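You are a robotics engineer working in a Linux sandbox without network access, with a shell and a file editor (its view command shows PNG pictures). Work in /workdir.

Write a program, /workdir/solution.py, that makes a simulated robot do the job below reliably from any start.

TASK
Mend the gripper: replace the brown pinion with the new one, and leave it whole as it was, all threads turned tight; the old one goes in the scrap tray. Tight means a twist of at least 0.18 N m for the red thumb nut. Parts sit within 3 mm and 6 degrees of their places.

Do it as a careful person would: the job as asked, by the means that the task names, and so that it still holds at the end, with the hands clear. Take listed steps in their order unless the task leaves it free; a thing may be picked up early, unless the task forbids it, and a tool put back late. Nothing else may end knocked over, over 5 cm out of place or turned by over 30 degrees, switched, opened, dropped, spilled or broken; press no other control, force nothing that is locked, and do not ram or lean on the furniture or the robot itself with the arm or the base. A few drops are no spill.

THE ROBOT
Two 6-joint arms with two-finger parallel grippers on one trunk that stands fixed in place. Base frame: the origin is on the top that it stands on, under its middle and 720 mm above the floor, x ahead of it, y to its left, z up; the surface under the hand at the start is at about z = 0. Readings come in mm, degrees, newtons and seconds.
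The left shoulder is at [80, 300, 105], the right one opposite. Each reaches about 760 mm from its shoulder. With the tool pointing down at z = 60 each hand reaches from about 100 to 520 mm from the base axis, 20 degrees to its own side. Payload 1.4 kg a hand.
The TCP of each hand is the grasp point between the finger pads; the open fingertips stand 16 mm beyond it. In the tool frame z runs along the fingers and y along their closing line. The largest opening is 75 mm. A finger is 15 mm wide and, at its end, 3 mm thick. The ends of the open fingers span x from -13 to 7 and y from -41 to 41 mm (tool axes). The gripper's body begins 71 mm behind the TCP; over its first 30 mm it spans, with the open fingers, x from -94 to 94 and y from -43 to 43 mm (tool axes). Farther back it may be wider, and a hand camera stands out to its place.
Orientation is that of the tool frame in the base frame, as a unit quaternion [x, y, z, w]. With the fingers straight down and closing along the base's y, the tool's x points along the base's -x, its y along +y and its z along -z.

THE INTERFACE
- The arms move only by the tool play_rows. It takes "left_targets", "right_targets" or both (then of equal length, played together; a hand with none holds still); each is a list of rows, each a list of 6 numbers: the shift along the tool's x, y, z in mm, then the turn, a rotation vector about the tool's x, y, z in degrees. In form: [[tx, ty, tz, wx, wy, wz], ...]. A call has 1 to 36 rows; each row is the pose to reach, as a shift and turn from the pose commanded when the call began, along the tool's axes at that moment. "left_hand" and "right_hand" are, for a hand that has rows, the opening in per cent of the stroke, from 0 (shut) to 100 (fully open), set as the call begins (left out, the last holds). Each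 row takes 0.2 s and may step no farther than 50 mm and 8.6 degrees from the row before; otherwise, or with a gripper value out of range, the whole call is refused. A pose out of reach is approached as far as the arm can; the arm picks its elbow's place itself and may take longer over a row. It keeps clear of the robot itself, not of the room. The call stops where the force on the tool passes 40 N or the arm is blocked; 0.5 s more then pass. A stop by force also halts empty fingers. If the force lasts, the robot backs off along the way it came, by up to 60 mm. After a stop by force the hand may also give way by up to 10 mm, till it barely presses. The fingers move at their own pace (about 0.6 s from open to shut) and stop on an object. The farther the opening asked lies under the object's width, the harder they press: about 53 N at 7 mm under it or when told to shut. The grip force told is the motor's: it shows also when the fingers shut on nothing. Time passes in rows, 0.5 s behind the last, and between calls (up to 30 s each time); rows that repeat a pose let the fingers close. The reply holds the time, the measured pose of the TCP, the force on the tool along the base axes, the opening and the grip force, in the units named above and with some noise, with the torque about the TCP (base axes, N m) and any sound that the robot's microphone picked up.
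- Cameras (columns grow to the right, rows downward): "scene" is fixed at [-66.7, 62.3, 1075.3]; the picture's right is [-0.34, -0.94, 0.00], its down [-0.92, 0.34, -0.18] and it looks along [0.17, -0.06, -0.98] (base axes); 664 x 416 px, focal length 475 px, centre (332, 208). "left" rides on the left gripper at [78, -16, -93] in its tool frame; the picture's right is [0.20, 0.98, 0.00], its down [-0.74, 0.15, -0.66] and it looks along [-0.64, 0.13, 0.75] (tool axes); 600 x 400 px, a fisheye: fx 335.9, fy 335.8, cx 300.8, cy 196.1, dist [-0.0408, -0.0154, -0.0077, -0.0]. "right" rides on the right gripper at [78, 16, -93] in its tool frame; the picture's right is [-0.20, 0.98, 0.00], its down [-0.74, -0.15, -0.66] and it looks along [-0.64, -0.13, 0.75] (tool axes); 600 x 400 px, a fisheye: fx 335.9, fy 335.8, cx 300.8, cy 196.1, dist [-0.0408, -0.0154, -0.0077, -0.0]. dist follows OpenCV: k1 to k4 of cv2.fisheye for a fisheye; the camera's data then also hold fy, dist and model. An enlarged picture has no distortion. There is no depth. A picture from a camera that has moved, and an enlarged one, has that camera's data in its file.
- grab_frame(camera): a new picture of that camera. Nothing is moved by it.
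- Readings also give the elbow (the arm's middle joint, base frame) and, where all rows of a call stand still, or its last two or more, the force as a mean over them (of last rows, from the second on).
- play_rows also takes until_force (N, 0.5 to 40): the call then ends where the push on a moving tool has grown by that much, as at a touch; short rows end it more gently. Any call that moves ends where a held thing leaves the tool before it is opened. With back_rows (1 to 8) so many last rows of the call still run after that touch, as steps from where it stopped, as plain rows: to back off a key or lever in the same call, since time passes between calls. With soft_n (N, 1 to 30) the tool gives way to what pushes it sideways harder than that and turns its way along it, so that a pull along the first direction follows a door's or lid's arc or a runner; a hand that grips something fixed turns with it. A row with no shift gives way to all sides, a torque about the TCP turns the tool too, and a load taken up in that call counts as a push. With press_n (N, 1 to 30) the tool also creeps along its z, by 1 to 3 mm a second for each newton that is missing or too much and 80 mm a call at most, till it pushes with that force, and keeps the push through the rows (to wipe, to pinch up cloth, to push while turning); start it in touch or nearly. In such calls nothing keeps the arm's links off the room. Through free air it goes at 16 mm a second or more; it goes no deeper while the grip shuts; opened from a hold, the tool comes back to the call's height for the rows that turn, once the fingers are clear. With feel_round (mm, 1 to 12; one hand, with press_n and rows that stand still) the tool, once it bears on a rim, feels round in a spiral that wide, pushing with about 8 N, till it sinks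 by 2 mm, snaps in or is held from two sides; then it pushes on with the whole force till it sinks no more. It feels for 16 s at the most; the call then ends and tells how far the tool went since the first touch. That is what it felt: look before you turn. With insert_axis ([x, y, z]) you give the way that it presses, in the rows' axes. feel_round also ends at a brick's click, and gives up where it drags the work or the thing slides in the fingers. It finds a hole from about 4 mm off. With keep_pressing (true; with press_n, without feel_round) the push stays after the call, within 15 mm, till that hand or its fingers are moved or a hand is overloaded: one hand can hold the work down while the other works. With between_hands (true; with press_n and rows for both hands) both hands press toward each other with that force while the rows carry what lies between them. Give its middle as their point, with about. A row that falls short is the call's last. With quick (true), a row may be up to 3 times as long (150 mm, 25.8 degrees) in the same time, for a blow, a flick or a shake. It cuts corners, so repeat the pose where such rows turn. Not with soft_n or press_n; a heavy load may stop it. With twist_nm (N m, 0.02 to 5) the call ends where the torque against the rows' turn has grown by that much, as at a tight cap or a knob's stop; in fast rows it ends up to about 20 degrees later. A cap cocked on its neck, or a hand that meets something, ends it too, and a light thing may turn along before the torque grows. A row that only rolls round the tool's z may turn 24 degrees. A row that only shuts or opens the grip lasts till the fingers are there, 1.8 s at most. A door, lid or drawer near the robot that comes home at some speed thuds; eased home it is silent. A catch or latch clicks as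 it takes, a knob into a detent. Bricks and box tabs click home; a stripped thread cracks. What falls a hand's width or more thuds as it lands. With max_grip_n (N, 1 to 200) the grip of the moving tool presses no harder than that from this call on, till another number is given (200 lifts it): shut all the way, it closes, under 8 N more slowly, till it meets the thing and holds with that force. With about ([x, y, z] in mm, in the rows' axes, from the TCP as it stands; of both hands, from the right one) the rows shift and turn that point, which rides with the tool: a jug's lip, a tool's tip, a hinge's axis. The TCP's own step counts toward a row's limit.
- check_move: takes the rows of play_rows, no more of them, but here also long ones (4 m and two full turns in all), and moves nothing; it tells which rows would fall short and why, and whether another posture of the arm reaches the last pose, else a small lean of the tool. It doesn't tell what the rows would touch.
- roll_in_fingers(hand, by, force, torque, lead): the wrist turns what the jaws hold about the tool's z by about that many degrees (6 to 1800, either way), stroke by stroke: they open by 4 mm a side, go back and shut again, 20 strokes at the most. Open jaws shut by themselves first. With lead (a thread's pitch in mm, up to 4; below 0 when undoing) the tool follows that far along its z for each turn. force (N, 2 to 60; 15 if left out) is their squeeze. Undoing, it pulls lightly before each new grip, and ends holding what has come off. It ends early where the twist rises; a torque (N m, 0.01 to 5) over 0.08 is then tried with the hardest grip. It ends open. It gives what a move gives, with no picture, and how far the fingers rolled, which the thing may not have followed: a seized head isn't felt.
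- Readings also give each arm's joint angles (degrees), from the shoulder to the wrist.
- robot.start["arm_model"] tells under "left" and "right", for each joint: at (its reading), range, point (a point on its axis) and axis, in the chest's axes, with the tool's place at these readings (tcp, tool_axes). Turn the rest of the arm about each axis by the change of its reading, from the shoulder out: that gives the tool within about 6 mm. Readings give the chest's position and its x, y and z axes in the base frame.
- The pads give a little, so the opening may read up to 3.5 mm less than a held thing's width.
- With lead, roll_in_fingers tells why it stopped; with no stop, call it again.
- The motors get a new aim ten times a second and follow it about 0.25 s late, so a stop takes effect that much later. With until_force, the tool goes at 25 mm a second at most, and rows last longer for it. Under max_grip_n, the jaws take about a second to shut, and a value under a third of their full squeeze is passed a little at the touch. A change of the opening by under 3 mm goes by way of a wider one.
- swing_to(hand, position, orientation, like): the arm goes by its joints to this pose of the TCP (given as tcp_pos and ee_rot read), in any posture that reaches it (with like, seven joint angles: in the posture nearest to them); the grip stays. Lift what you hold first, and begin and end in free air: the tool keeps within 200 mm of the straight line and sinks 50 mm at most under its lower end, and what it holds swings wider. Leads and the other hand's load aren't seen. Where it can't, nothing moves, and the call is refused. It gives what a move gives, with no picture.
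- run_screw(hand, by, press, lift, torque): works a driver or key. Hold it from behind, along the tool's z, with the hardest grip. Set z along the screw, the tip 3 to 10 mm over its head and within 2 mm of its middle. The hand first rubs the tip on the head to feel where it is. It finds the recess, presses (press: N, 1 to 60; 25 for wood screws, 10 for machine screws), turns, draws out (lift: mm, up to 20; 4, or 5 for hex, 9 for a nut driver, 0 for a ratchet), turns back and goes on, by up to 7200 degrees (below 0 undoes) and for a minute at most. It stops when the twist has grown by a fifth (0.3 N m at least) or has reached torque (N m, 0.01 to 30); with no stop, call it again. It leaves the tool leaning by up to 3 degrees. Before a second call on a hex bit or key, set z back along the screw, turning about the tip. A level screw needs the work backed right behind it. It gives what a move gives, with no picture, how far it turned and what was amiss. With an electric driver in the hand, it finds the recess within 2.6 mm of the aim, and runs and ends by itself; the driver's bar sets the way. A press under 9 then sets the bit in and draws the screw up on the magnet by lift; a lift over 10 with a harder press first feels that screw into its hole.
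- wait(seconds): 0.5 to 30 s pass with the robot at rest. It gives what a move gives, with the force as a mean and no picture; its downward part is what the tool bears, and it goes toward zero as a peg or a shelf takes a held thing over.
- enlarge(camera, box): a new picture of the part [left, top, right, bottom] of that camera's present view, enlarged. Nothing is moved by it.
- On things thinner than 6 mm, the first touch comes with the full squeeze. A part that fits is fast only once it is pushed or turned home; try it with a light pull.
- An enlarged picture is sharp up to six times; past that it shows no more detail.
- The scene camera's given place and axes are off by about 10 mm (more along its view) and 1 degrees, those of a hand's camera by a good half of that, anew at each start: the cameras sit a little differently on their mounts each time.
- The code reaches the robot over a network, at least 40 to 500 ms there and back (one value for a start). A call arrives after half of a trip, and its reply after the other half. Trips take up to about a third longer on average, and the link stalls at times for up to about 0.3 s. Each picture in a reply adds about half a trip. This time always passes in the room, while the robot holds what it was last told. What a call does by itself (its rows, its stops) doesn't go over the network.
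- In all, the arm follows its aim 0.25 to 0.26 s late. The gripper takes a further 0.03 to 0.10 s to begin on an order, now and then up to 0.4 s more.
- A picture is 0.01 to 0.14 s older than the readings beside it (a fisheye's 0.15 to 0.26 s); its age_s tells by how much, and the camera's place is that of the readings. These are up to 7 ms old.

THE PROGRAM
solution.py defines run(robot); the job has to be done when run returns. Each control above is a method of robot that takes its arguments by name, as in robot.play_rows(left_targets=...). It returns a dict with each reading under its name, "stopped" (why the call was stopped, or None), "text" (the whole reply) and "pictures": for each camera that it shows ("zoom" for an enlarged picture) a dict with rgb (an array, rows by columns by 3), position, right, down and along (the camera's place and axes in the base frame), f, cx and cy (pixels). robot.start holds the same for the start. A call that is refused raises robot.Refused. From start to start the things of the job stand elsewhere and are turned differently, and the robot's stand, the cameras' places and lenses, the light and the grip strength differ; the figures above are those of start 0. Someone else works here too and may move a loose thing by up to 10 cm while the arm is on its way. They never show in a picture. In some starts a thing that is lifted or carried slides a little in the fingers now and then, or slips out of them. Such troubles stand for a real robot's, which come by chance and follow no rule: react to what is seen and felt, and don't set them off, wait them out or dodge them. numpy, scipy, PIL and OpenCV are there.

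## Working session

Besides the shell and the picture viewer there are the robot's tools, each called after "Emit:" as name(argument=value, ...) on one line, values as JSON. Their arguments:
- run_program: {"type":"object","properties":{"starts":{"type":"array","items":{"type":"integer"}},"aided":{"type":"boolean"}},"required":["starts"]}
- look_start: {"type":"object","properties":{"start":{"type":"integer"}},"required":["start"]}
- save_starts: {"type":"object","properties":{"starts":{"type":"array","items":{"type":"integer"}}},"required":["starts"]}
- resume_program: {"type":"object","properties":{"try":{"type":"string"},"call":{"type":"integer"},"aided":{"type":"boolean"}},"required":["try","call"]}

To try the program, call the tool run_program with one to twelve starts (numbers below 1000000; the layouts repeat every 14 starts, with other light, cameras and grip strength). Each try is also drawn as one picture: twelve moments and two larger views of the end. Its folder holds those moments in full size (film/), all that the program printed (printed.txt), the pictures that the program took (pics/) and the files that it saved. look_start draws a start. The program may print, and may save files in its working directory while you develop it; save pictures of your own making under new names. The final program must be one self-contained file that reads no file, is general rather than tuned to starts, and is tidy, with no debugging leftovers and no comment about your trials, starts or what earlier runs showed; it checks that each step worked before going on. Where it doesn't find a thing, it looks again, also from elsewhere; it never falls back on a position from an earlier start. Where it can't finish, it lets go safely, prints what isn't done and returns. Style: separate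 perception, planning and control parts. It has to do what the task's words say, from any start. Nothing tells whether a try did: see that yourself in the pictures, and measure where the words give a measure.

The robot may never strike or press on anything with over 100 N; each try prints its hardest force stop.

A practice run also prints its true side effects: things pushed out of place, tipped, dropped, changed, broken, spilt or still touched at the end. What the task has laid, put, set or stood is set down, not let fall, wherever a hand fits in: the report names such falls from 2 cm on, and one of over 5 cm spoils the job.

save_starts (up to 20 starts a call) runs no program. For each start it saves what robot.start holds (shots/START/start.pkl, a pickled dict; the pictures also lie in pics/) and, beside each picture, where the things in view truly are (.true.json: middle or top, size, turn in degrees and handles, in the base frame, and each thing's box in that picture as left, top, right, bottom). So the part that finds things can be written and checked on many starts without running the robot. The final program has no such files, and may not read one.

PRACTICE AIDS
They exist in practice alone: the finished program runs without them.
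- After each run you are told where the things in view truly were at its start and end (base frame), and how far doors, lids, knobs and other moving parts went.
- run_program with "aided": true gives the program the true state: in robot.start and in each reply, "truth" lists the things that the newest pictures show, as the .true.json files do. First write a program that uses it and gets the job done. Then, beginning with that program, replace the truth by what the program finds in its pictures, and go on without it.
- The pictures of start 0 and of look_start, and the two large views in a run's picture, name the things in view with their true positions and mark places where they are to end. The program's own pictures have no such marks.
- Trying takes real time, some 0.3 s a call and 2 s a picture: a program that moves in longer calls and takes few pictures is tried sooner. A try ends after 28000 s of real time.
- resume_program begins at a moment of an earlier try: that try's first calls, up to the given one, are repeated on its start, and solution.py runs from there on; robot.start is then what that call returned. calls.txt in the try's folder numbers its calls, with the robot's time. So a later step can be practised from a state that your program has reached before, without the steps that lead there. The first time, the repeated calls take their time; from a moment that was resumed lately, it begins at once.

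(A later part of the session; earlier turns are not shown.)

```bash
cd /workdir && cat src/h_looking.py src/c_view.py
```

```text
from g_planning import *  # DEV
from harness import trace  # DEV


# =============================================================================
# Control: looking with the hand's camera
# =============================================================================

class Eye:
    """Takes the pictures and keeps the site up to date with what they show."""

    GOOD, SURE = 0.52, 0.68     # scores: the least of a shape that is truly there, and one that no wrong fit gets
    HIGH_UP, OTHER_WAY = (-30.0, 100, 84, 62, 90), (-20.0, 95, 80, 118, -90)     # all joints but the first

    def __init__(self, arm, site):
        self.arm, self.site = arm, site

    def whole(self):
        arm = self.arm
        return Sight(arm.snap(), arm.calibration, arm.joints, arm.play, arm.opening)

    def sweep(self, stance=HIGH_UP, bearings=(0, 35, -35, -70, -105, -140)):
        """Look down on the bench from high up, all round the arm's foot."""
        arm, sights = self.arm, []
        for bearing in bearings:
            arm.swing(np.array([bearing, *stance], float))
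            sights.append(self.whole())
            trace(self, sights[-1].view, 'sweep', sight=sights[-1])  # DEV
        return sights

    def screen(self, without=None):
        """All that may hide a thing, in the camera's frame."""
        arm, held = self.arm, self.site.held
        shape = hand_shape(arm.opening)
        if held not in (None, without):
            shape = shape + held.shape.placed(held.in_hand)
        shape = shape.placed(arm.tool)
        for other in self.site.standing(without):
            if np.linalg.norm(other.corners.mean(0)[:2] - arm.tool[:2, 3]) < 160:
                shape = shape + other
        return shape.placed(inverse(arm.camera))

    def check_fingers(self, opening):
        """Learn where the camera sits on the hand; False if the fingers don't show clearly."""
        arm = self.arm
        arm.grip(opening)
        arm.pause()
        fingers = finger_shape(arm.opening)
        view = arm.snap(apply(arm.tool, fingers.corners[fingers.corners[:, 2] > -30] * (1, 1.2, 1) + (8, 0, 0)))
        placed = inverse(arm.calibration.mount())
        fit = max((fit_shape(view, fingers, placed @ flat(x, y, z), spread=(9, 9, 9, 0.7, 0.7, 0.7),
                             reaches=(30, 20, 14, 10, 7, 5, 3, 2, 2))
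                   for x in (-8, 0, 8) for y in (-8, 0, 8) for z in (-6, 6)), key=lambda fit: fit.score)
        trace(self, view, 'fingers', [(fingers, fit)])  # DEV
        if fit.score > 0.75:
            arm.calibration.learn_fingers(fit)
        return fit.score > 0.75

    def traces(self, part, view):
        arm = self.arm
        return Traces(self.site, part, view, arm.camera, hand_shape(arm.opening).placed(inverse(arm.calibration.mount())))

    def fit_anyhow(self, part, screen):
        """Fit a loose part that may have tumbled, in the last picture; None if it leaves no trace there."""
        site, traces, to_camera = self.site, self.traces(part, self.view), inverse(self.arm.camera)
        camera, (x, y, z) = self.arm.camera[:3, 3], apply(part.pose, part.kind.middle)
        behind = camera + (camera[2] - part.kind.middle[2]) / max(camera[2] - z, 30) * ((x, y, z) - camera)
        place, guesses = traces.place(flat(*behind), 60), []
        if place is not None:
            middle, drop = apply(to_camera @ place, (0, 0, part.kind.middle[2])), camera[2] - part.kind.middle[2]
            for ground in (0, 20, 45, 65) if distance(place, site.body.pose) < 140 else (0, 15):
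                guesses += traces.guesses(middle * (1 - ground / drop))
        if distance(part.pose, site.body.pose) < 50 + abs(part.seat[0, 3]):
            guesses += [placed for height in np.arange(0, part.kind.catches[0] + 8, 6) for placed in search_shape(
                self.view, part.shape, to_camera @ site.body.pose @ flat(z=height) @ part.seat, screen, 15, (-10, 0, 10), 2)]
        return traces.fit(guesses, screen) if guesses else None

    def close_look(self, thing, span=14.0, again=False):
        """Measure a thing that is about where it is thought to be; False if it isn't there."""
        arm, site, kind, shape = self.arm, self.site, thing.kind, self.site.shape_of(thing)
        corners = apply(thing.pose, shape.corners)
        self.view = view = arm.snap(np.vstack([corners + (x, y, 0) for x, y in circle(span, count=4)]))
        screen = self.screen(thing)
        turns = (0, 15, 30) if kind is NUT else (-10, -5, 0, 5, 10)
        fit = identify(view, kind, shape, inverse(arm.camera) @ thing.pose, screen, span, turns, (8, 8, 5, 2, 2, 8))
        trace(self, view, 'close ' + thing.name, [(shape, fit)], thing.pose)  # DEV
        if thing.seat is None:
            merit = fit.score * min(fit.count / 30, 1)
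        else:
            merit = merit_of(view, kind, fit, screen)
            other = self.fit_anyhow(thing, screen) if merit < self.SURE else None
            if other is not None and merit_of(view, kind, other, screen) > max(merit, self.GOOD + 0.02) + 0.03:
                fit, merit = other, merit_of(view, kind, other, screen)
                trace(self, view, 'anyhow ' + thing.name, [(shape, fit)], thing.pose)  # DEV
        note('   merit %.2f colour %.2f' % (merit, colour_share(view, kind, fit.placed, screen)))  # DEV
        if merit < self.GOOD:
            return False
        thing.pose = kind.nearest(self.grounded(thing, fit, screen, again), thing.pose)
        if thing is site.body and site.home is None:
            site.home = thing.pose
        return True

    def grounded(self, thing, fit, screen, again):
        """The pose of a fitted thing, made surer by what it rests on; one that stands level also tells the arm's errors."""
        arm, site, shape = self.arm, self.site, self.site.shape_of(thing)
        seen, level = arm.camera @ fit.placed, None
        floor = TRAY_FLOOR if thing.seat is not None and site.in_tray(seen[:3, 3]) else 0
        if tilt_of(seen) < 10 and (floor or thing is site.tray):
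            level = flat(z=floor) @ levelled(seen)
        elif thing is site.body or (tilt_of(seen) < 10 and seen[2, 3] < 22):
            level = arm.calibration.learn_thing(arm.joints, arm.play, fit, 1 if thing is site.body else 5, again)
        if level is not None:
            spread = (5, 5, 1, 0.3, 0.3, 5)
            return arm.camera @ fit_shape(self.view, shape, fit.placed, screen, spread, inverse(arm.camera) @ level, (2, 2)).placed
        gap, sight = apply(seen, shape.corners)[:, 2].min() - floor, seen[:3, 3] - arm.camera[:3, 3]
        return pose(-sight * gap / sight[2]) @ seen if gap < 5 else seen

    def measure_fitted(self, part):
        """Measure, in the last picture, how a part sits in the gripper; False if it isn't there."""
        body = inverse(self.arm.camera) @ self.site.body.pose
        screen = self.screen(part)
        if part.kind is NUT:
            for slack in (0.15, 0.7):
                fit = max((fit_shape(self.view, part.shape, body @ part.seat @ flat(0, 0, rise, turn), screen,
                                     (slack, slack, 2, 2 * slack, 2 * slack, 15), reaches=(5, 3.5, 2.5, 2))
                           for rise in np.arange(0, 8, 1.2) for turn in (0, 15, 30)), key=lambda fit: fit.score)
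                if fit.score > self.GOOD + 0.1:
                    break
        else:
            fit = locate_shape(self.view, part.shape, body @ part.fitted, screen, 3, (0,), (2, 2, 3, 2, 2, 8))
            off = six(inverse(body @ part.seat) @ fit.placed)
            if abs(off[2]) < 1.8 and np.abs(off[3:5]).max() < 3.5:     # it is down, which tells its depth better than the picture
                fit = fit_shape(self.view, part.shape, fit.placed, screen, (3, 3, 0.15, 0.4, 0.4, 8),
                                body @ part.seat @ flat(*off[:2], 0, off[5]), (2, 2))
        trace(self, self.view, 'fitted ' + part.name, [(part.shape, fit)], self.site.body.pose @ part.seat)  # DEV
        if fit.score < self.GOOD:
            return False
        part.fitted = inverse(body) @ fit.placed
        return True

    def measure_held(self, part, fresh=True):
        """Measure how a part sits in the fingers; False if it doesn't show there."""
        arm = self.arm
        if fresh:
            self.view = arm.snap(apply(arm.tool @ part.in_hand, part.shape.corners * 1.2))
        mount = arm.calibration.mount()
        screen = hand_shape(arm.opening + 1).placed(inverse(mount))
        turns = (-15, 0, 15) if part.kind is NUT else (-5, 0, 5)
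        fit = locate_shape(self.view, part.shape, inverse(mount) @ part.in_hand, screen, 5, turns, (3, 3, 3, 3, 3, 6))
        trace(self, self.view, 'held ' + part.name, [(part.shape, fit)], arm.tool @ part.in_hand)  # DEV
        if fit.score < self.GOOD + 0.05:    # it may have slid or swung
            guesses = [inverse(mount) @ pose((0, 0, PAD + sunk), (0, swung, 0)) @ flat(z=-PAD) @ part.in_hand
                       for sunk in (0, 4) for swung in (0, 10, -10, 22, -22)]
            fits = [locate_shape(self.view, part.shape, guess, screen, 5, turns, (3, 3, 3, 3, 3, 6)) for guess in guesses]
            traces = self.traces(part, self.view)
            fits.append(traces.fit(traces.guesses(apply(guesses[0], part.kind.middle)), screen))
            fit = max([fit] + [other for other in fits if self.between_pads(part, mount @ other.placed)],
                      key=lambda other: other.score * min(other.count / 40, 1))
            trace(self, self.view, 'slid ' + part.name, [(part.shape, fit)], arm.tool @ part.in_hand)  # DEV
        if fit.score >= self.GOOD:
            part.in_hand = part.kind.nearest(mount @ fit.placed, part.in_hand)
        return fit.score >= self.GOOD

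    def between_pads(self, part, in_hand):
        """Whether a part in this pose would be held by both fingertips."""
        points = apply(in_hand, part.kind.filling)
        return all((np.linalg.norm(points - (0, side * self.arm.opening / 2, PAD - 3), axis=1) < 11).any() for side in (1, -1))

    def track_body(self, without=None, fresh=True):
        """Bring the gripper's pose up to date from what shows of it; False if that isn't where it was."""
        arm, body, shape = self.arm, self.site.body, self.site.assembly(without)
        if fresh:
            points = apply(body.pose, shape.corners[shape.corners[:, 2] > 20])
            held = self.site.held
            self.view = arm.snap(np.vstack([points, apply(arm.tool @ held.in_hand, held.shape.corners)]) if held else points)
        screen = self.screen(body)
        if without is not None and without.fitted is not None:
            screen = screen + without.shape.placed(inverse(arm.camera) @ body.pose @ without.fitted)
        for span, turns, least in ((4, (-2, 0, 2), self.GOOD - 0.07), (16, range(-15, 16, 3), self.GOOD)):
            fit = locate_shape(self.view, shape, inverse(arm.camera) @ body.pose, screen, span, turns, (2, 2, 1, 0.4, 0.4, 2))
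            trace(self, self.view, 'track', [(shape, fit)], body.pose)  # DEV
            if fit.score >= least and fit.count >= 40:
                body.pose = arm.camera @ fit.placed
                return True
        return False
from b_parts import *  # DEV


# =============================================================================
# Perception: pictures and the fitting of shapes to them
# =============================================================================

# Bounds of log(red / green), of log(blue / green) and of the brightness.
COLOURS = {"bench": ((-0.7, -0.14), (0.07, 0.45), (42, 999)), "red": ((0.65, 9), (-9, 9), (25, 999)),
           "yellow": ((0.05, 0.5), (-9, -0.95), (40, 999)), "brown": ((0.1, 0.62), (-0.95, -0.35), (25, 999)),
           "white": ((-0.14, 0.2), (-0.3, 0.08), (105, 999)), "grey": ((-0.16, 0.2), (-0.3, 0.25), (0, 999)),
           "dark": ((-0.16, 0.2), (-0.3, 0.25), (0, 85)), "light": ((-0.16, 0.2), (-0.3, 0.25), (92, 999))}


class View:
    """One picture with its lens. Points are in the camera's own frame."""

    def __init__(self, picture):
        self.rgb = np.ascontiguousarray(picture["rgb"], np.uint8)
        self.size = np.array(self.rgb.shape[1::-1])
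        self.focal = np.array([picture["f"], picture.get("fy", picture["f"])], float)
        self.centre = np.array([picture["cx"], picture["cy"]], float) - 0.5
        self.dist = np.array(picture["dist"], float) if picture.get("model") == "fisheye" else None
        self.given = np.eye(4)
        axes = np.array([picture["right"], picture["down"], picture["along"]], float).T
        self.given[:3, :3] = Rotation.from_matrix(axes).as_matrix()
        self.given[:3, 3] = picture["position"]
        self.forget()

    def forget(self):
        """Drop the working copies of the picture."""
        self._slopes, self._edge_maps, self._masks = {}, {}, {}

    def _bend(self, angle):
        return angle * (1 + sum(k * angle ** (2 * i + 2) for i, k in enumerate(self.dist)))

    def project(self, points):
        points = np.asarray(points, float)
        if self.dist is None:
            plane = points[..., :2] / np.maximum(points[..., 2:], 1e-3)
        else:
            radius = np.maximum(np.linalg.norm(points[..., :2], axis=-1, keepdims=True), 1e-9)
            plane = points[..., :2] / radius * self._bend(np.minimum(np.arctan2(radius, points[..., 2:]), 1.3))
        return plane * self.focal + self.centre

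    def rays(self, pixels):
        plane = (np.asarray(pixels, float) - self.centre) / self.focal
        if self.dist is None:
            return unit(np.concatenate([plane, np.ones_like(plane[..., :1])], -1))
        radius = np.maximum(np.linalg.norm(plane, axis=-1, keepdims=True), 1e-9)
        table = np.linspace(0, 1.3, 400)
        angle = np.interp(radius, self._bend(table), table)
        return np.concatenate([plane / radius * np.sin(angle), np.cos(angle)], -1)

    def contains(self, pixels, margin=0):
        return ((pixels >= margin) & (pixels <= self.size - 1 - margin)).all(-1)

    def mask(self, colour):
        """Which pixels have a colour."""
        if colour not in self._masks:
            red, green, blue = cv2.split(cv2.GaussianBlur(self.rgb.astype(np.float32), (0, 0), 0.8) + 4)
            measures = np.log(red / green), np.log(blue / green), (red + green + blue) / 3
            mask = np.all([(least < measure) & (measure < most)
                           for measure, (least, most) in zip(measures, COLOURS[colour])], 0)
            if colour == "bench" and mask.any():
                mask &= measures[2] > 0.45 * np.median(measures[2][mask])
            self._masks[colour] = mask
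        return self._masks[colour]

    def shows(self, colour, points):
        """At which of these points the picture has a colour."""
        pixels = self.project(points)
        columns, rows = np.clip(np.round(pixels).astype(int), 0, self.size - 1).T
        return self.mask(colour)[rows, columns] & self.contains(pixels) & (points[:, 2] > 0)

    def stencil(self, colours):
        """The same view, showing only where the picture has these colours and where the bench's."""
        layers = np.any([self.mask(colour) for colour in colours], 0), self.mask(colours[-1]), self.mask("bench")
        result = copy.copy(self)
        result.rgb = (np.dstack(layers) * (20, 30, 50) + 100).astype(np.uint8)
        result.forget()
        return result

    def slopes(self, blur):
        """Colour gradients along x and y, raised where the picture is dark."""
        if blur not in self._slopes:
            image = cv2.GaussianBlur(self.rgb.astype(np.float32), (0, 0), blur)
            gain = blur / np.sqrt(cv2.blur(image.mean(2), (25, 25)) + 8)[..., None]
            self._slopes[blur] = [cv2.Sobel(image, cv2.CV_32F, 1 - i, i) * gain for i in (0, 1)]
        return self._slopes[blur]

    def edge_maps(self, slack):
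        """For eight directions, how clear an edge across that direction lies within slack pixels."""
        if slack not in self._edge_maps:
            along_x, along_y = self.slopes(1.2)
            power = np.stack([((along_x * np.cos(angle) + along_y * np.sin(angle)) ** 2).sum(2)
                              for angle in np.arange(8, dtype=np.float32) * np.float32(np.pi / 8)], 2)
            most = power.max(2, keepdims=True)
            maps = most / (most + 3.0 ** 2) * (power / (most + 1e-6)) ** 3
            disc = cv2.getStructuringElement(cv2.MORPH_ELLIPSE, (2 * slack + 1, 2 * slack + 1))
            maps = cv2.GaussianBlur(cv2.dilate(maps, disc), (0, 0), 0.6 * slack + 0.3)
            self._edge_maps[slack] = maps - 0.6 * maps.mean(2, keepdims=True)
        return self._edge_maps[slack]

    def edge_strength(self, pixels, normals, blur):
        """Contrast across the normals, averaged over a short stretch of edge; pixels is N x M x 2."""
        along = normals[:, None, ::-1] * (1, -1)
        total = 0
        for shift in (-2.0, 0.0, 2.0):
            spots = (pixels + along * shift).astype(np.float32)
            for slope, part in zip(self.slopes(blur), normals.T):
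                total = total + cv2.remap(slope, spots, None, cv2.INTER_LINEAR) * part[:, None, None]
        return np.linalg.norm(total, axis=2) / 3


def open_edges(view, shape, placed, spacing=7.0):
    """Points and tangents along the edges that a shape turns to the camera, about spacing pixels apart."""
    eye = inverse(placed)[:3, 3]
    scale = view.focal[0] / np.linalg.norm(shape.corners.mean(0) - eye)
    points, tangents = shape.points(*shape.samples(eye, spacing / scale))
    keep = ~shape.hides(eye, points)
    return points[keep], tangents[keep]


def visible_edges(view, shape, placed, screen=None):
    """Those of them that are in the picture; screen is what stands before the shape."""
    points, tangents = open_edges(view, shape, placed)
    seen = apply(placed, points)
    keep = view.contains(view.project(seen), 3) & (seen[:, 2] > 5)
    if screen is not None:
        keep &= ~screen.hides(np.zeros(3), seen, grow=0.6)
    return points[keep], tangents[keep]


def edge_normals(view, placed, points, tangents):
    pixels = view.project(apply(placed, points))
    along = unit(view.project(apply(placed, points + 0.1 * tangents)) - pixels)
    return pixels, along[:, ::-1] * (1, -1)


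def contour(view, shape, placed, screen):
    """The edges at which a shape stands out against what is behind it, as a shape of their own."""
    points, tangents = visible_edges(view, shape, placed, screen)
    pixels, normals = edge_normals(view, placed, points, tangents)
    eye = inverse(placed)[:3, 3]
    sides = [shape.hides(eye, apply(inverse(placed), 1000 * view.rays(pixels + normals * gap))) for gap in (-5, 5)]
    points, tangents = points[sides[0] != sides[1]], tangents[sides[0] != sides[1]]
    half = tangents * 3.5 * np.linalg.norm(eye) / view.focal[0]
    result = Shape()
    result.add_edges(points - half, points + half, unit(eye - points), unit(eye - points))
    result.corners = shape.corners
    return result


def edge_candidates(view, pixels, normals, reach, blur):
    """Offsets and strengths of the best three picture edges along each normal."""
    steps = np.arange(-np.ceil(reach) - 1, np.ceil(reach) + 2)
    strength = view.edge_strength(pixels[:, None] + normals[:, None] * steps[:, None], normals, blur)
    left, middle, right = strength[:, :-2], strength[:, 1:-1], strength[:, 2:]
    peak = np.where((middle >= left) & (middle > right), middle, 0.0)
    offset = steps[1:-1] + 0.5 * (left - right) / np.minimum(left - 2 * middle + right, -1e-6) * (peak > 0)
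    best = np.argsort(-peak, axis=1)[:, :3]
    return np.take_along_axis(offset, best, 1), np.take_along_axis(peak, best, 1)


def edge_pull(view, pixels, normals, reach, blur):
    """How far along its normal each sample's edge lies, and how much that counts."""
    offset, strength = edge_candidates(view, pixels, normals, reach, blur)
    trust = strength ** 2 / (strength ** 2 + 2.5 ** 2) * np.sqrt(strength / (strength[:, :1] + 1e-6))
    trust = trust * np.clip(1 - (offset / (reach + 0.5)) ** 2, 0, 1) ** 2
    best = np.argmax(trust, axis=1)[:, None]
    return np.take_along_axis(offset, best, 1)[:, 0], np.take_along_axis(trust, best, 1)[:, 0]


class Fit:
    """A shape's pose in the camera's frame, how well its edges were met and how sure the pose is."""

    def __init__(self, placed, score, count, information):
        self.placed, self.score, self.count, self.information = placed, score, count, information


def fit_shape(view, shape, placed, screen=None, spread=(20, 20, 20, 20, 20, 20), prior=None,
              reaches=(10, 7, 5, 3.5, 2.5, 2, 2)):
    """Pull a shape onto the picture's edges. It may stray by about spread (own axes) from prior."""
    prior = placed if prior is None else prior
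    stiffness = np.diag(1 / np.asarray(spread, float) ** 2)
    nudges = [unsix(row * 0.01) for row in np.eye(6)]
    score, count, information = 0.0, 0, np.zeros((6, 6))
    for reach in reaches:
        points, tangents = visible_edges(view, shape, placed, screen)
        count = len(points)
        if count < 8:
            return Fit(placed, 0.0, count, np.zeros((6, 6)))
        for _ in range(2):
            pixels, normals = edge_normals(view, placed, points, tangents)
            offset, trust = edge_pull(view, pixels, normals, reach, 2.0 if reach > 6 else 1.2)
            jacobian = np.stack([((view.project(apply(placed @ nudge, points)) - pixels) * normals).sum(1)
                                 for nudge in nudges], axis=1) / 0.01
            stray, step = six(inverse(prior) @ placed), np.zeros(6)
            for _ in range(4):
                weight = trust / (1 + ((offset - jacobian @ step) / (0.3 * reach)) ** 2) / (0.75 * reach) ** 2
                information = jacobian.T @ (jacobian * weight[:, None])
                step = np.linalg.solve(information + stiffness, jacobian.T @ (weight * offset) - stiffness @ stray)
            placed = placed @ unsix(step)
        score = float(trust.mean())
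    return Fit(placed, score, count, information)


def search_shape(view, shape, placed, screen, span, yaws, most=4):
    """The likeliest poses of a shape within span of placed, in its own xy plane, at the given turns."""
    pixel = np.linalg.norm(apply(placed, shape.corners.mean(0))) / view.focal[0]
    step = max(span / 11, 3 * pixel)
    marks = np.arange(-np.ceil(span / step), np.ceil(span / step) + 1) * step
    shifts = np.stack(np.meshgrid(marks, marks, [0.0]), -1).reshape(-1, 3)
    maps = view.edge_maps(int(np.clip(round(0.5 * step / pixel), 2, 9)))
    found = []
    for yaw in yaws:
        turned = placed @ flat(yaw=yaw)
        points, tangents = visible_edges(view, shape, turned, screen)
        if len(points) < 8:
            continue
        every = len(points) // 200 + 1
        points, tangents = points[::every], tangents[::every]
        normals = edge_normals(view, turned, points, tangents)[1]
        direction = np.round(np.arctan2(normals[:, 1], normals[:, 0]) * 8 / np.pi).astype(int) % 8
        pixels = view.project(apply(turned, points) + (shifts @ placed[:3, :3].T)[:, None])
        columns, rows = np.clip(np.round(pixels).astype(int), 0, view.size - 1).transpose(2, 0, 1)
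        scores = (maps[rows, columns, direction] * view.contains(pixels)).mean(1)
        grid = scores.reshape(len(marks), -1).astype(np.float32)
        peaks = np.flatnonzero(grid == cv2.dilate(grid, np.ones((3, 3), np.uint8)))
        found += [(scores[i], *shifts[i, :2], yaw) for i in peaks[np.argsort(-scores[peaks])[:most]]]
    return [placed @ flat(x, y, 0, yaw) for _, x, y, yaw in sorted(found, reverse=True)[:most]]


def locate_shape(view, shape, placed, screen=None, span=6.0, yaws=(0,), spread=(8, 8, 3, 2, 2, 8)):
    """Search for a shape round a pose, and fit it."""
    fits = [fit_shape(view, shape, guess, screen, spread)
            for guess in [placed] + search_shape(view, shape, placed, screen, span, yaws)]
    return max(fits, key=lambda fit: fit.score * min(fit.count / 30, 1))
```

```bash
cd /workdir && cat src/e_finding.py src/d_kinematics.py
```

```text
from d_kinematics import *  # DEV
from harness import note, tstr  # DEV


# =============================================================================
# Perception: what stands where on the bench
# =============================================================================

def patches(view, camera, colour, height, size):
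    """Level poses, long side along x, of the patches of a colour that have about this size at this height."""
    mask = cv2.morphologyEx(view.mask(colour).astype(np.uint8), cv2.MORPH_CLOSE, np.ones((3, 3), np.uint8))
    if colour == "dark":    # the blurred outline of any light thing passes for dark
        mask = cv2.morphologyEx(mask, cv2.MORPH_OPEN, np.ones((7, 7), np.uint8))
    found = []
    for outline in cv2.findContours(mask, cv2.RETR_EXTERNAL, cv2.CHAIN_APPROX_NONE)[0]:
        rays = view.rays(outline[:, 0]) @ camera[:3, :3].T
        if len(rays) < 16 or rays[:, 2].max() > -0.3:
            continue
        points = camera[:2, 3] + rays[:, :2] * (height - camera[2, 3]) / rays[:, 2:]
        (x, y), sides, angle = cv2.minAreaRect(points.astype(np.float32))
        shares = np.sort(sides)[::-1] / size
        if shares.min() > 0.65 and shares.max() < 1.6:
            found.append(flat(x, y, 0, angle + 90 * (sides[1] > sides[0])))
    return found


def guesses_by_colour(view, camera, kind):
    """Where things of a kind may stand, each with the turns that are worth trying."""
    turns = {NUT: (0, 15, 30), NEW_PINION: range(0, 30, 10), OLD_PINION: range(0, 30, 10)}.get(kind, (-6, 0, 6))
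    middle = flat(*-(kind.shape.corners.max(0) + kind.shape.corners.min(0))[:2] / 2)
    found = [patch for colour in kind.colours for patch in patches(view, camera, colour, kind.face, kind.size)]
    if kind is JAW:
        return [(patch @ flat(yaw=turn) @ middle, range(-40, 41, 10)) for patch in found for turn in range(0, 360, 90)]
    return [(patch, turns) for patch in found]


def guesses_by_nuts(view, camera):
    """Where the whole gripper may stand, from pairs of red nuts."""
    spots = [patch[:2, 3] for patch in patches(view, camera, "red", COVER_TOP + NUT.face, NUT.size)]
    return [(flat(*(a + b) / 2, 0, np.degrees(np.arctan2(*(a - b)[::-1]))), (-4, 0, 4))
            for i, a in enumerate(spots) for b in spots[:i] if abs(np.linalg.norm(a - b) - 2 * STUD_X) < 22]


def guesses_nearby(view, camera, shape, last, screen):
    """Where a thing that has no colour of its own may have been pushed to."""
    found = search_shape(view, shape, inverse(camera) @ levelled(last), screen, 120, range(-90, 90, 9), most=3)
    return [(levelled(camera @ placed), (-4, 0, 4)) for placed in found]


def colour_share(view, kind, placed, screen):
    """How much of what should show of a thing has its colour."""
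    points = apply(placed, kind.filling[:300])
    points = points[view.contains(view.project(points)) & ~screen.hides(np.zeros(3), points)]
    return float(np.any([view.shows(colour, points) for colour in kind.tints], 0).mean()) if len(points) else 0.0


def merit_of(view, kind, fit, screen):
    """A fit's score, marked down where little of the thing shows, or little of its colour."""
    whole = len(open_edges(view, kind.shape, fit.placed)[0])
    return fit.score * min(fit.count / max(0.45 * whole, 30), colour_share(view, kind, fit.placed, screen) / 0.45, 1)


def identify(view, kind, shape, placed, screen, span, turns, spread):
    """Locate a shape; of a pinion's teeth, tell which way the square hole lies."""
    fit = locate_shape(view, shape, placed, screen, span, turns, spread)
    if kind in (OLD_PINION, NEW_PINION):
        turned = [fit_shape(view, shape, fit.placed @ flat(yaw=turn), screen, spread, reaches=(3, 2, 2))
                  for turn in (-30, 0, 30)]
        fit = max(turned, key=lambda other: other.score)
    return fit


class Sight:
    """A whole picture of a hand's camera, with the joint readings that place it."""

    def __init__(self, view, calibration, joints, play, opening):
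        self.view, self.calibration, self.joints, self.play, self.opening = view, calibration, joints, play, opening

    @property
    def camera(self):
        return self.calibration.tool(self.joints, self.play) @ self.calibration.mount()

    @property
    def screen(self):
        return hand_shape(self.opening).placed(inverse(self.calibration.mount()))


class Thing:
    """A thing of the job and what is known of it. A part has a seat in the gripper's frame."""

    def __init__(self, name, kind, seat=None, seated=True):
        self.name, self.kind, self.seat = name, kind, seat
        self.fitted = seat if seated else None      # in the gripper's frame, while it is in there
        self.in_hand = None                         # in the tool frame, while it is held
        self.pose = None                            # in the base frame, while it stands by itself
        self.width = kind.width                     # between the fingers, as it was last gripped
        self.grip = next(iter(kind.grips), None)    # with which it goes into the gripper, or comes out
        self.done = False

    @property
    def shape(self):
        return self.kind.shape


class Site:
    """The things of the job, and a map of what the hand has to keep clear of."""

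    CELL, ORIGIN, CELLS = 5.0, np.array([-400.0, -1000.0]), (260, 400)
    DOUBT = 25.0        # how far off an arm may see things before it is calibrated
    STEEPEST = 1.9      # whatever isn't known may rise this steeply from the edge of the bare bench

    def __init__(self):
        self.body, self.tray = Thing("gripper", BODY), Thing("scrap tray", TRAY)
        self.old = Thing("brown pinion", OLD_PINION, flat(z=FLOOR))
        self.new = Thing("new pinion", NEW_PINION, flat(z=FLOOR), seated=False)
        self.jaws = [Thing("jaw", JAW, flat(0, 0, FLOOR, yaw)) for yaw in (0, 180)]
        self.cover = Thing("cover", COVER, flat(z=COVER_FOOT))
        self.nuts = [Thing("thumb nut", NUT, flat(x, 0, COVER_TOP)) for x in (STUD_X, -STUD_X)]
        self.parts = [self.old, self.new, *self.jaws, self.cover, *self.nuts]
        self.home = None    # where the gripper stood when it was last found
        self.leaflet = None
        self.bare = np.zeros(self.CELLS, bool)
        self.grid = np.stack(np.indices(self.CELLS), -1) * self.CELL + self.ORIGIN

    @property
    def held(self):
        return next((part for part in self.parts if part.in_hand is not None), None)

    def assembly(self, without=None):
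        """The body and the parts that are in it, as one shape."""
        return sum((part.shape.placed(part.fitted) for part in self.parts
                    if part.fitted is not None and part is not without), self.body.shape)

    def shape_of(self, thing):
        return self.assembly() if thing is self.body else thing.shape

    def pose_of(self, thing):
        return thing.pose if thing.fitted is None else self.body.pose @ thing.fitted

    def in_tray(self, points, margin=0.0):
        """Which points lie over the tray."""
        if self.tray.pose is None:
            return np.zeros(np.shape(points)[:-1], bool)
        return (np.abs(apply(inverse(self.tray.pose), points)[..., :2]) < TRAY.shape.corners.max(0)[:2] + margin).all(-1)

    def strays(self):
        """The loose parts that don't stand upright on the bench, the topmost first."""
        loose = [part for part in self.parts if part.pose is not None and not part.done]
        return sorted((part for part in loose if tilt_of(part.pose) > 10 or part.pose[2, 3] > 3),
                      key=lambda part: -apply(part.pose, part.kind.middle)[2])

    def standing(self, without=None):
        """The shapes, in the base frame, of all that stands on the bench."""
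        return [(self.assembly(without) if thing is self.body else thing.shape).placed(thing.pose)
                for thing in (self.body, self.tray, *self.parts) if thing.pose is not None and thing is not without]

    def cells(self, points):
        index = np.round((np.asarray(points)[..., :2] - self.ORIGIN) / self.CELL).astype(int)
        return tuple(np.moveaxis(np.clip(index, 0, np.array(self.CELLS) - 1), -1, 0))

    def _cover(self, layer, points, value):
        hull = cv2.convexHull(np.stack(self.cells(points)[::-1], 1).astype(np.int32))
        np.maximum(layer, cv2.fillConvexPoly(np.zeros_like(layer), hull, value), out=layer)

    def map_bench(self, sights, doubt=0.0):
        """Mark as bare what the sights show so and the ground under the known things, but for a doubtful margin."""
        points = at_height(self.grid.reshape(-1, 2), 0)
        bare = np.zeros(self.CELLS, np.uint8)
        for shape in self.standing():
            self._cover(bare, shape.corners, 1)
        bare = cv2.dilate(bare, self.disc(10 + doubt))
        for sight in sights:
            camera = sight.camera
            near = np.linalg.norm(points - camera[:3, 3], axis=1) < 2 * camera[2, 3]
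            seen = sight.view.shows("bench", apply(inverse(camera), points)) & near
            bare |= cv2.morphologyEx(seen.reshape(self.CELLS).astype(np.uint8), cv2.MORPH_OPEN, np.ones((3, 3), np.uint8))
        self.bare |= cv2.erode(cv2.morphologyEx(bare, cv2.MORPH_CLOSE, np.ones((3, 3), np.uint8)), self.disc(doubt)) > 0

    def find_leaflet(self):
        """Lay the leaflet's footprint in the notch that it leaves in the bare bench behind the gripper."""
        depth, half, _ = LEAFLET.corners.max(0)
        offsets = at_height(np.stack(np.indices((131, 131)), -1).reshape(-1, 2) - 65, 0) * self.CELL
        near = (np.linalg.norm(self.grid - self.body.pose[:2, 3], axis=2) < 450) & (self.grid[..., 0] > 180)
        found = []
        for yaw in np.arange(-35, 35, 1.5):
            back, across, _ = apply(flat(yaw=-yaw), offsets).T
            within = np.abs(across) < half
            before = within & (-30 < back) & (back < 0)
            pattern = before + np.where(within, -1, 0.3) * ((0 < back) & (back < depth) & (np.abs(across) < half + 30))
            scores = cv2.filter2D(self.bare.astype(np.float32), -1, pattern.reshape(131, 131), borderType=cv2.BORDER_CONSTANT)
            cell = np.unravel_index(np.argmax(scores * near), self.CELLS)
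            found.append((scores[cell] / before.sum(), *self.grid[cell], yaw))
        score, x, y, yaw = max(found)
        note('   leaflet %.2f' % score, x, y, yaw)  # DEV
        self.leaflet = flat(x, y, 0, yaw) @ flat(-6) if score > 0.5 else None

    def disc(self, radius):
        cells = 2 * int(radius / self.CELL) + 1
        return cv2.getStructuringElement(cv2.MORPH_ELLIPSE, (cells, cells))

    def surrounded(self, shape, placed, sight):
        """The share of open ground round a thing; a drawing on the leaflet has little."""
        half = np.abs(shape.corners[:, :2]).max(0) + 20
        ring = circle(1, count=48)
        ring = apply(placed, at_height(half * ring / np.abs(ring).max(1, keepdims=True), 0))
        return float((self.bare[self.cells(ring)] | sight.view.shows("bench", apply(inverse(sight.camera), ring))).mean())

    def spot(self, thing, sights, least=0.5):
        """Where the sights show a thing most surely, and with more than the least merit; else None."""
        shape = self.shape_of(thing)
        twins = [self.pose_of(part) for part in self.parts if part.kind is thing.kind and part is not thing
                 and (part.pose is not None or part.fitted is not None)]
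        best, most = None, least
        for sight in sights:
            view, camera, screen = sight.view, sight.camera, sight.screen
            guesses = guesses_by_colour(view, camera, thing.kind)
            if thing is self.body:
                guesses += guesses_by_nuts(view, camera)
            if "grey" in thing.kind.colours and thing.pose is not None:
                guesses += guesses_nearby(view, camera, shape, thing.pose, screen)
            for guess, turns in guesses:
                ground = self.surrounded(shape, guess, sight)
                if ground < 0.55 or any(distance(guess, twin) < 22 for twin in twins):
                    continue
                placed = inverse(camera) @ guess
                fit = identify(view, thing.kind, shape, placed, screen, 8, turns, (10, 10, 10, 3, 3, 8))
                shown = fit.count / max(len(visible_edges(view, shape, fit.placed)[0]), 15)
                merit = fit.score * min(ground / 0.8, shown / 0.8, 1) * view.contains(view.project(fit.placed[:3, 3]))
                note('   spot', thing.name, '%.2f s%.2f n%d g%.2f' % (merit, fit.score, fit.count, ground), (camera @ fit.placed)[:3, 3])  # DEV
                if merit > most:
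                    best, most = levelled(camera @ fit.placed), merit
            view.forget()
        if best is not None and thing.seat is not None and self.in_tray(best[:3, 3]):
            best = flat(z=TRAY_FLOOR) @ best
        return best if best is None or thing.pose is None else thing.kind.nearest(best, thing.pose)

    def heights(self, without=None):
        """How high each cell of the bench may be built up."""
        inward = cv2.distanceTransform((~self.bare).astype(np.uint8), cv2.DIST_L2, 5) * self.CELL
        if self.leaflet is not None:
            back, across, _ = apply(inverse(self.leaflet), at_height(self.grid.reshape(-1, 2), 0)).T
            depth, half, _ = LEAFLET.corners.max(0) + 10
            inward = np.maximum(inward, (back * (back < depth) * (np.abs(across) < half)).reshape(self.CELLS))
        layer = np.minimum(self.STEEPEST * inward, 270).astype(np.float32)
        for shape in self.standing(without):
            top = shape.corners[:, 2].max()
            for level in np.unique(np.minimum(np.ceil(shape.corners[:, 2] / 8) * 8, top)):
                self._cover(layer, shape.corners[shape.corners[:, 2] > level - 8], float(level))
        return layer


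class Traces:
    """What a picture shows of a part that may lie anyhow. Points and poses are in the camera's frame."""

    TURNS = Rotation.random(4000, random_state=1).as_matrix().astype(np.float32)

    def __init__(self, site, part, view, camera, hand):
        self.site, self.kind, self.view, self.camera, self.hand = site, part.kind, view, camera, hand
        others = [(thing.kind.tints, thing.shape.placed(site.pose_of(thing))) for thing in (site.body, site.tray, *site.parts)
                  if thing is not part and (thing.pose is not None or thing.fitted is not None)]
        if site.leaflet is not None:    # its lower margin is blank
            others += [(("grey", "light"), LEAFLET.placed(site.leaflet)), (COLOURS, LEAFLET.placed(site.leaflet @ flat(20, 0, 40)))]
        self.open = cv2.dilate(site.bare.astype(np.uint8), site.disc(0 if "grey" in part.kind.tints else 45)) > 0
        self.alike = {colour: sum((shape for colours, shape in others if colour in colours), Shape()).placed(inverse(camera))
                      for colour in part.kind.tints}

    def evidence(self, points):
        """For each point, how much the picture speaks for (up to 1) or against (down to -1) the part's being before it."""
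        view, eye = self.view, np.zeros(3)
        drop = np.minimum(points @ self.camera[2, :3], -1e-3)
        ground = points * (-self.camera[2, 3] / drop)[:, None]
        values = np.where(view.shows("bench", points), -1.0, -0.1)
        for colour, alike in self.alike.items():
            own = view.shows(colour, points)
            news = self.open[self.site.cells(apply(self.camera, ground[own]))] & ~alike.hides(eye, ground[own], 3.0)
            values[own] = np.maximum(values[own], news)
        return values * (view.contains(view.project(points)) & ~self.hand.hides(eye, points, 1.5))

    def place(self, last, reach):
        """Where, within reach of its last place, the most of the part shows: a level pose; None if too little does."""
        site, kind = self.site, self.kind
        near = np.linalg.norm(site.grid - last[:2, 3], axis=2) < reach + kind.radius
        found = np.zeros(site.CELLS, np.float32)
        found[near] = self.evidence(apply(inverse(self.camera), at_height(site.grid[near], kind.middle[2]))) > 0
        found = cv2.morphologyEx(found, cv2.MORPH_OPEN, np.ones((2, 2), np.uint8))
        density = cv2.GaussianBlur(found, (0, 0), 0.6 * kind.radius / site.CELL)
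        cell = np.unravel_index(np.argmax(density), site.CELLS)
        note('   traces %.2f' % density[cell], site.grid[cell])  # DEV
        return flat(*site.grid[cell]) if density[cell] > 0.1 else None

    def outlines(self, middle, turns, cells):
        """For each turn, where near middle the part's outline covers the most evidence, and how much that is."""
        kind, frame, far = self.kind, facing(middle, middle), np.linalg.norm(middle)
        cell, half, shift = kind.radius / cells, int(1.2 * cells), 10
        side = 2 * half + 1
        marks = (np.stack(np.indices((side + 2 * shift,) * 2), -1).reshape(-1, 2) - half - shift) * cell
        field = self.evidence(apply(frame, at_height(marks, 0))).reshape(side + 2 * shift, -1)
        windows = np.lib.stride_tricks.sliding_window_view(field.astype(np.float32), (side, side)).reshape(-1, side * side)
        points, scores = (kind.filling - kind.middle).astype(np.float32), []
        for some in np.array_split(frame[:3, :3].T.astype(np.float32) @ turns, len(turns) // 200 + 1):
            x, y, z = (some @ points.T).transpose(1, 0, 2)
            row, column = (np.clip(np.rint(u * far / (far + z) / cell), -half, half).astype(int) + half for u in (x, y))
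            covered = np.zeros((len(some), side * side), np.float32)
            np.put_along_axis(covered, row * side + column, 1, 1)
            scores.append(covered @ windows.T)
        scores = np.vstack(scores)
        shifts = (np.stack(np.unravel_index(scores.argmax(1), (2 * shift + 1,) * 2), 1) - shift) * cell
        poses = np.tile(np.eye(4), (len(turns), 1, 1))
        poses[:, :3, :3], poses[:, :3, 3] = turns, apply(frame, at_height(shifts, 0)) - turns @ kind.middle
        return poses, scores.max(1) * cell ** 2

    def guesses(self, middle, most=10):
        """Poses that are unlike each other and worth a fit, for the part's middle at about that place."""
        turns = self.TURNS
        if self.kind not in (NUT, JAW):     # of a flat part, the face that shows is taken for the top
            turns = turns[turns[:, :, 2] @ middle < 0]
        poses, scores = self.outlines(middle, turns, 12)
        found = []
        for placed in poses[np.argsort(-scores)[:150]]:
            if len(found) < most and all(angle_between(self.kind.nearest(placed, other), other) > 22 for other in found):
                found.append(placed)
        return found

    def fit(self, guesses, screen):
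        """The best fit from these guesses, by its edges and its colour."""
        view, kind = self.view, self.kind
        stencil, fits = view.stencil(kind.tints), []
        for placed in guesses:
            fits.append(fit_shape(view, kind.shape, placed, screen, (8,) * 6))
            for reaches in ((40, 25), (16, 10, 7)):
                placed = fit_shape(stencil, contour(view, kind.shape, placed, screen), placed, None, (25,) * 6, None, reaches).placed
            fits.append(fit_shape(view, kind.shape, placed, screen, (8,) * 6))
        fits.sort(key=lambda fit: merit_of(view, kind, fit, screen))
        fits = [identify(view, kind, kind.shape, fit.placed, screen, 3, (-15, 0, 15), (6, 6, 6, 8, 8, 8)) for fit in fits[-3:]]
        return max(fits, key=lambda fit: merit_of(view, kind, fit, screen))
from c_view import *  # DEV
from harness import note  # DEV


# =============================================================================
# Perception: where the hand truly is
# =============================================================================

CAMERA_MOUNT = {"left": unsix([77.44, -16.01, -93.68, -34.356, -27.953, 74.608]),
                "right": unsix([77.5, 16.08, -93.1, -29.414, -36.272, 96.869])}
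FISHEYE_SIZE = np.array([600, 400])


class Chain:
    """The kinematics of one arm, in terms of its six joint readings."""

    def __init__(self, start, side):
        model = start["arm_model"][side]
        chest = np.eye(4)
        chest[:3, :3], chest[:3, 3] = np.array(start["chest axes"]).T, start["chest position"]
        self.used = [i for i, axis in enumerate(model["axis"]) if any(axis)]
        self.rest = np.array(model["at"])[self.used]
        self.limits = np.array(model["range"])[self.used]
        self.points = apply(chest, np.array(model["point"])[self.used])
        self.axes = unit(np.array(model["axis"])[self.used] @ chest[:3, :3].T)
        self.tool = chest @ pose(model["tcp"], Rotation.from_matrix(np.array(model["tool_axes"]).T).as_rotvec(True))
        self.foot = self.points[0, :2]

    def links(self, joints):
        """The tool's pose, and a point on each joint's axis with its direction."""
        turns = Rotation.from_rotvec(self.axes * (joints - self.rest)[:, None], degrees=True).as_matrix()
        turn, shift = np.eye(3), np.zeros(3)
        points, axes = np.zeros((6, 3)), np.zeros((6, 3))
        for i in range(6):
            points[i], axes[i] = turn @ self.points[i] + shift, turn @ self.axes[i]
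            turn = turn @ turns[i]
            shift = points[i] - turn @ self.points[i]
        carrier = np.eye(4)
        carrier[:3, :3], carrier[:3, 3] = turn, shift
        return carrier @ self.tool, points, axes

    def forward(self, joints):
        return self.links(joints)[0]

    def jacobian(self, joints, point=(0, 0, 0)):
        """Shift of a point of the tool, and the tool's turn, per degree of each joint (base axes)."""
        tool, points, axes = self.links(joints)
        return np.vstack([np.radians(np.cross(axes, apply(tool, point) - points)).T, axes.T])

    def bearing(self, position):
        x, y = np.asarray(position)[:2] - self.foot
        return float(np.degrees(np.arctan2(y, x)))

    def radius(self, position):
        return float(np.linalg.norm(np.asarray(position)[:2] - self.foot))

    def outward(self, position):
        return np.r_[unit(np.asarray(position)[:2] - self.foot), 0]

    def solve(self, target, joints=None, forward=None):
        """Joint readings that put the tool at the target, or None; limits are not checked."""
        forward = forward or self.forward
        if joints is None:
            bearing = self.bearing(apply(target, (-44, 0, -150)))
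            roll = wrap(heading_of(target) - bearing)
            joints = np.array([bearing * np.sign(self.axes[0, 2]), 10, 105, 65, 90, roll * np.sign(self.axes[5, 2])])
        for _ in range(25):
            error = difference(target, forward(joints))
            if np.abs(error).max() < 0.005:
                return joints
            jacobian = self.jacobian(joints)
            step = np.linalg.solve(jacobian.T @ jacobian + 1e-4 * np.eye(6), jacobian.T @ error)
            joints = joints + step * min(1.0, 20 / np.abs(step).max())
        return None

    def within_limits(self, joints, margin=2.0):
        return joints is not None and bool(((joints > self.limits[:, 0] + margin)
                                            & (joints < self.limits[:, 1] - margin)).all())


def difference(target, present, point=(0, 0, 0)):
    """Shift of a point, and turn, that lead from one pose to the other (base axes)."""
    turn = Rotation.from_matrix(target[:3, :3] @ present[:3, :3].T).as_rotvec(degrees=True)
    return np.r_[apply(target, point) - apply(present, point), turn]


class Calibration:
    """A Kalman filter for the arm's errors, the camera's mount and the thing that it looks at.

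    Its frame is the base frame, made level with the bench and with z = 0 on it.
    """

    STAND, OFFSET, SAG, PLAY, MOUNT, THING = (slice(0, 3), slice(3, 9), slice(9, 11), 11, slice(12, 18), slice(18, 21))
    UNEXPLAINED = np.array([0.15, 0.15, 0.15, 0.07, 0.07, 0.07])
    ABSURD = 300.0      # squared standard deviations

    def __init__(self, chain, side):
        self.chain, self.side = chain, side
        self.state = np.zeros(21)
        self.state[self.PLAY] = 0.16
        self.covariance = np.diag(np.r_[3, 0.8, 0.8, 0.01, 1, 1.5, 2.5, 3, 2, 0.3, 0.3, 0.04,
                                        7, 7, 7, 0.7, 0.7, 0.7, 1, 1, 1] ** 2)
        self.drift = np.diag(np.r_[0.1, 0.02, 0.02, 0, [0.03] * 5, [0] * 12] ** 2)

    def tool(self, joints, play=0.0, state=None):
        """The tool's true pose; play (-1 to 1) is the way that the first joint last turned."""
        state = self.state if state is None else state
        upper_arm = np.sin(np.radians(joints[1]))
        forearm = np.cos(np.radians(joints[1] + joints[2] - 100)) - 1
        angles = joints + state[self.OFFSET]
        angles[1:3] += state[self.SAG] * (upper_arm + 0.6 * forearm, forearm)
        angles[0] -= state[self.PLAY] * play
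        height, roll, pitch = state[self.STAND]
        foot = np.r_[self.chain.foot, 0]
        return pose(foot + (0, 0, height), (roll, pitch, 0)) @ pose(-foot) @ self.chain.forward(angles)

    def mount(self, state=None):
        return unsix((self.state if state is None else state)[self.MOUNT]) @ CAMERA_MOUNT[self.side]

    def _learn(self, mismatch, information):
        """Move the state so that mismatch(state) vanishes, as far as the information warrants; False if it is absurd."""
        state = self.state
        for _ in range(2):
            value = mismatch(state)
            jacobian = np.stack([mismatch(state + row * 0.01) - value for row in np.eye(len(state))], 1) / 0.01
            weight = np.linalg.solve(np.eye(6) + information @ jacobian @ self.covariance @ jacobian.T, information)
            gain, surprise = self.covariance @ jacobian.T @ weight, value + jacobian @ (self.state - state)
            state = self.state - gain @ surprise
        note('   surprise %.0f' % (surprise @ weight @ surprise))  # DEV
        if surprise @ weight @ surprise > self.ABSURD:
            return False
        self.state = state
        self.covariance = (np.eye(len(state)) - gain @ jacobian) @ self.covariance
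        return True

    def _softened(self, information, share=1.0):
        return np.linalg.solve(np.eye(6) + information * (share * self.UNEXPLAINED) ** 2, information)

    def learn_fingers(self, fit):
        self._learn(lambda state: six(inverse(fit.placed) @ inverse(self.mount(state))),
                    self._softened(fit.information, 0.7))

    def learn_thing(self, joints, play, fit, share=1.0, again=False):
        """Take in the sight of a thing that stands level on the bench, and return its pose; None if it doesn't.

        With again, the thing is the one seen last and has not been touched since.
        """
        if not again:
            seen = self.tool(joints, play) @ self.mount() @ fit.placed
            self.state[self.THING] = seen[0, 3], seen[1, 3], yaw_of(seen)
            self.covariance[self.THING, :] = self.covariance[:, self.THING] = 0
            self.covariance[self.THING, self.THING] = np.eye(3) * 30 ** 2
            self.covariance += self.drift

        def mismatch(state):
            x, y, yaw = state[self.THING]
            camera = self.tool(joints, play, state) @ self.mount(state)
            return six(inverse(fit.placed) @ inverse(camera) @ flat(x, y, 0, yaw))

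        if not self._learn(mismatch, self._softened(fit.information, share)):
            return self.learn_thing(joints, play, fit, share) if again else None
        x, y, yaw = self.state[self.THING]
        return flat(x, y, 0, yaw)

    def height_doubt(self, joints):
        """The standard deviation of the tool's height over the bench."""
        slope = np.array([self.tool(joints, 0, self.state + row * 0.01)[2, 3] for row in np.eye(len(self.state))])
        slope = (slope - self.tool(joints)[2, 3]) / 0.01
        return float(np.sqrt(slope @ self.covariance @ slope))
```

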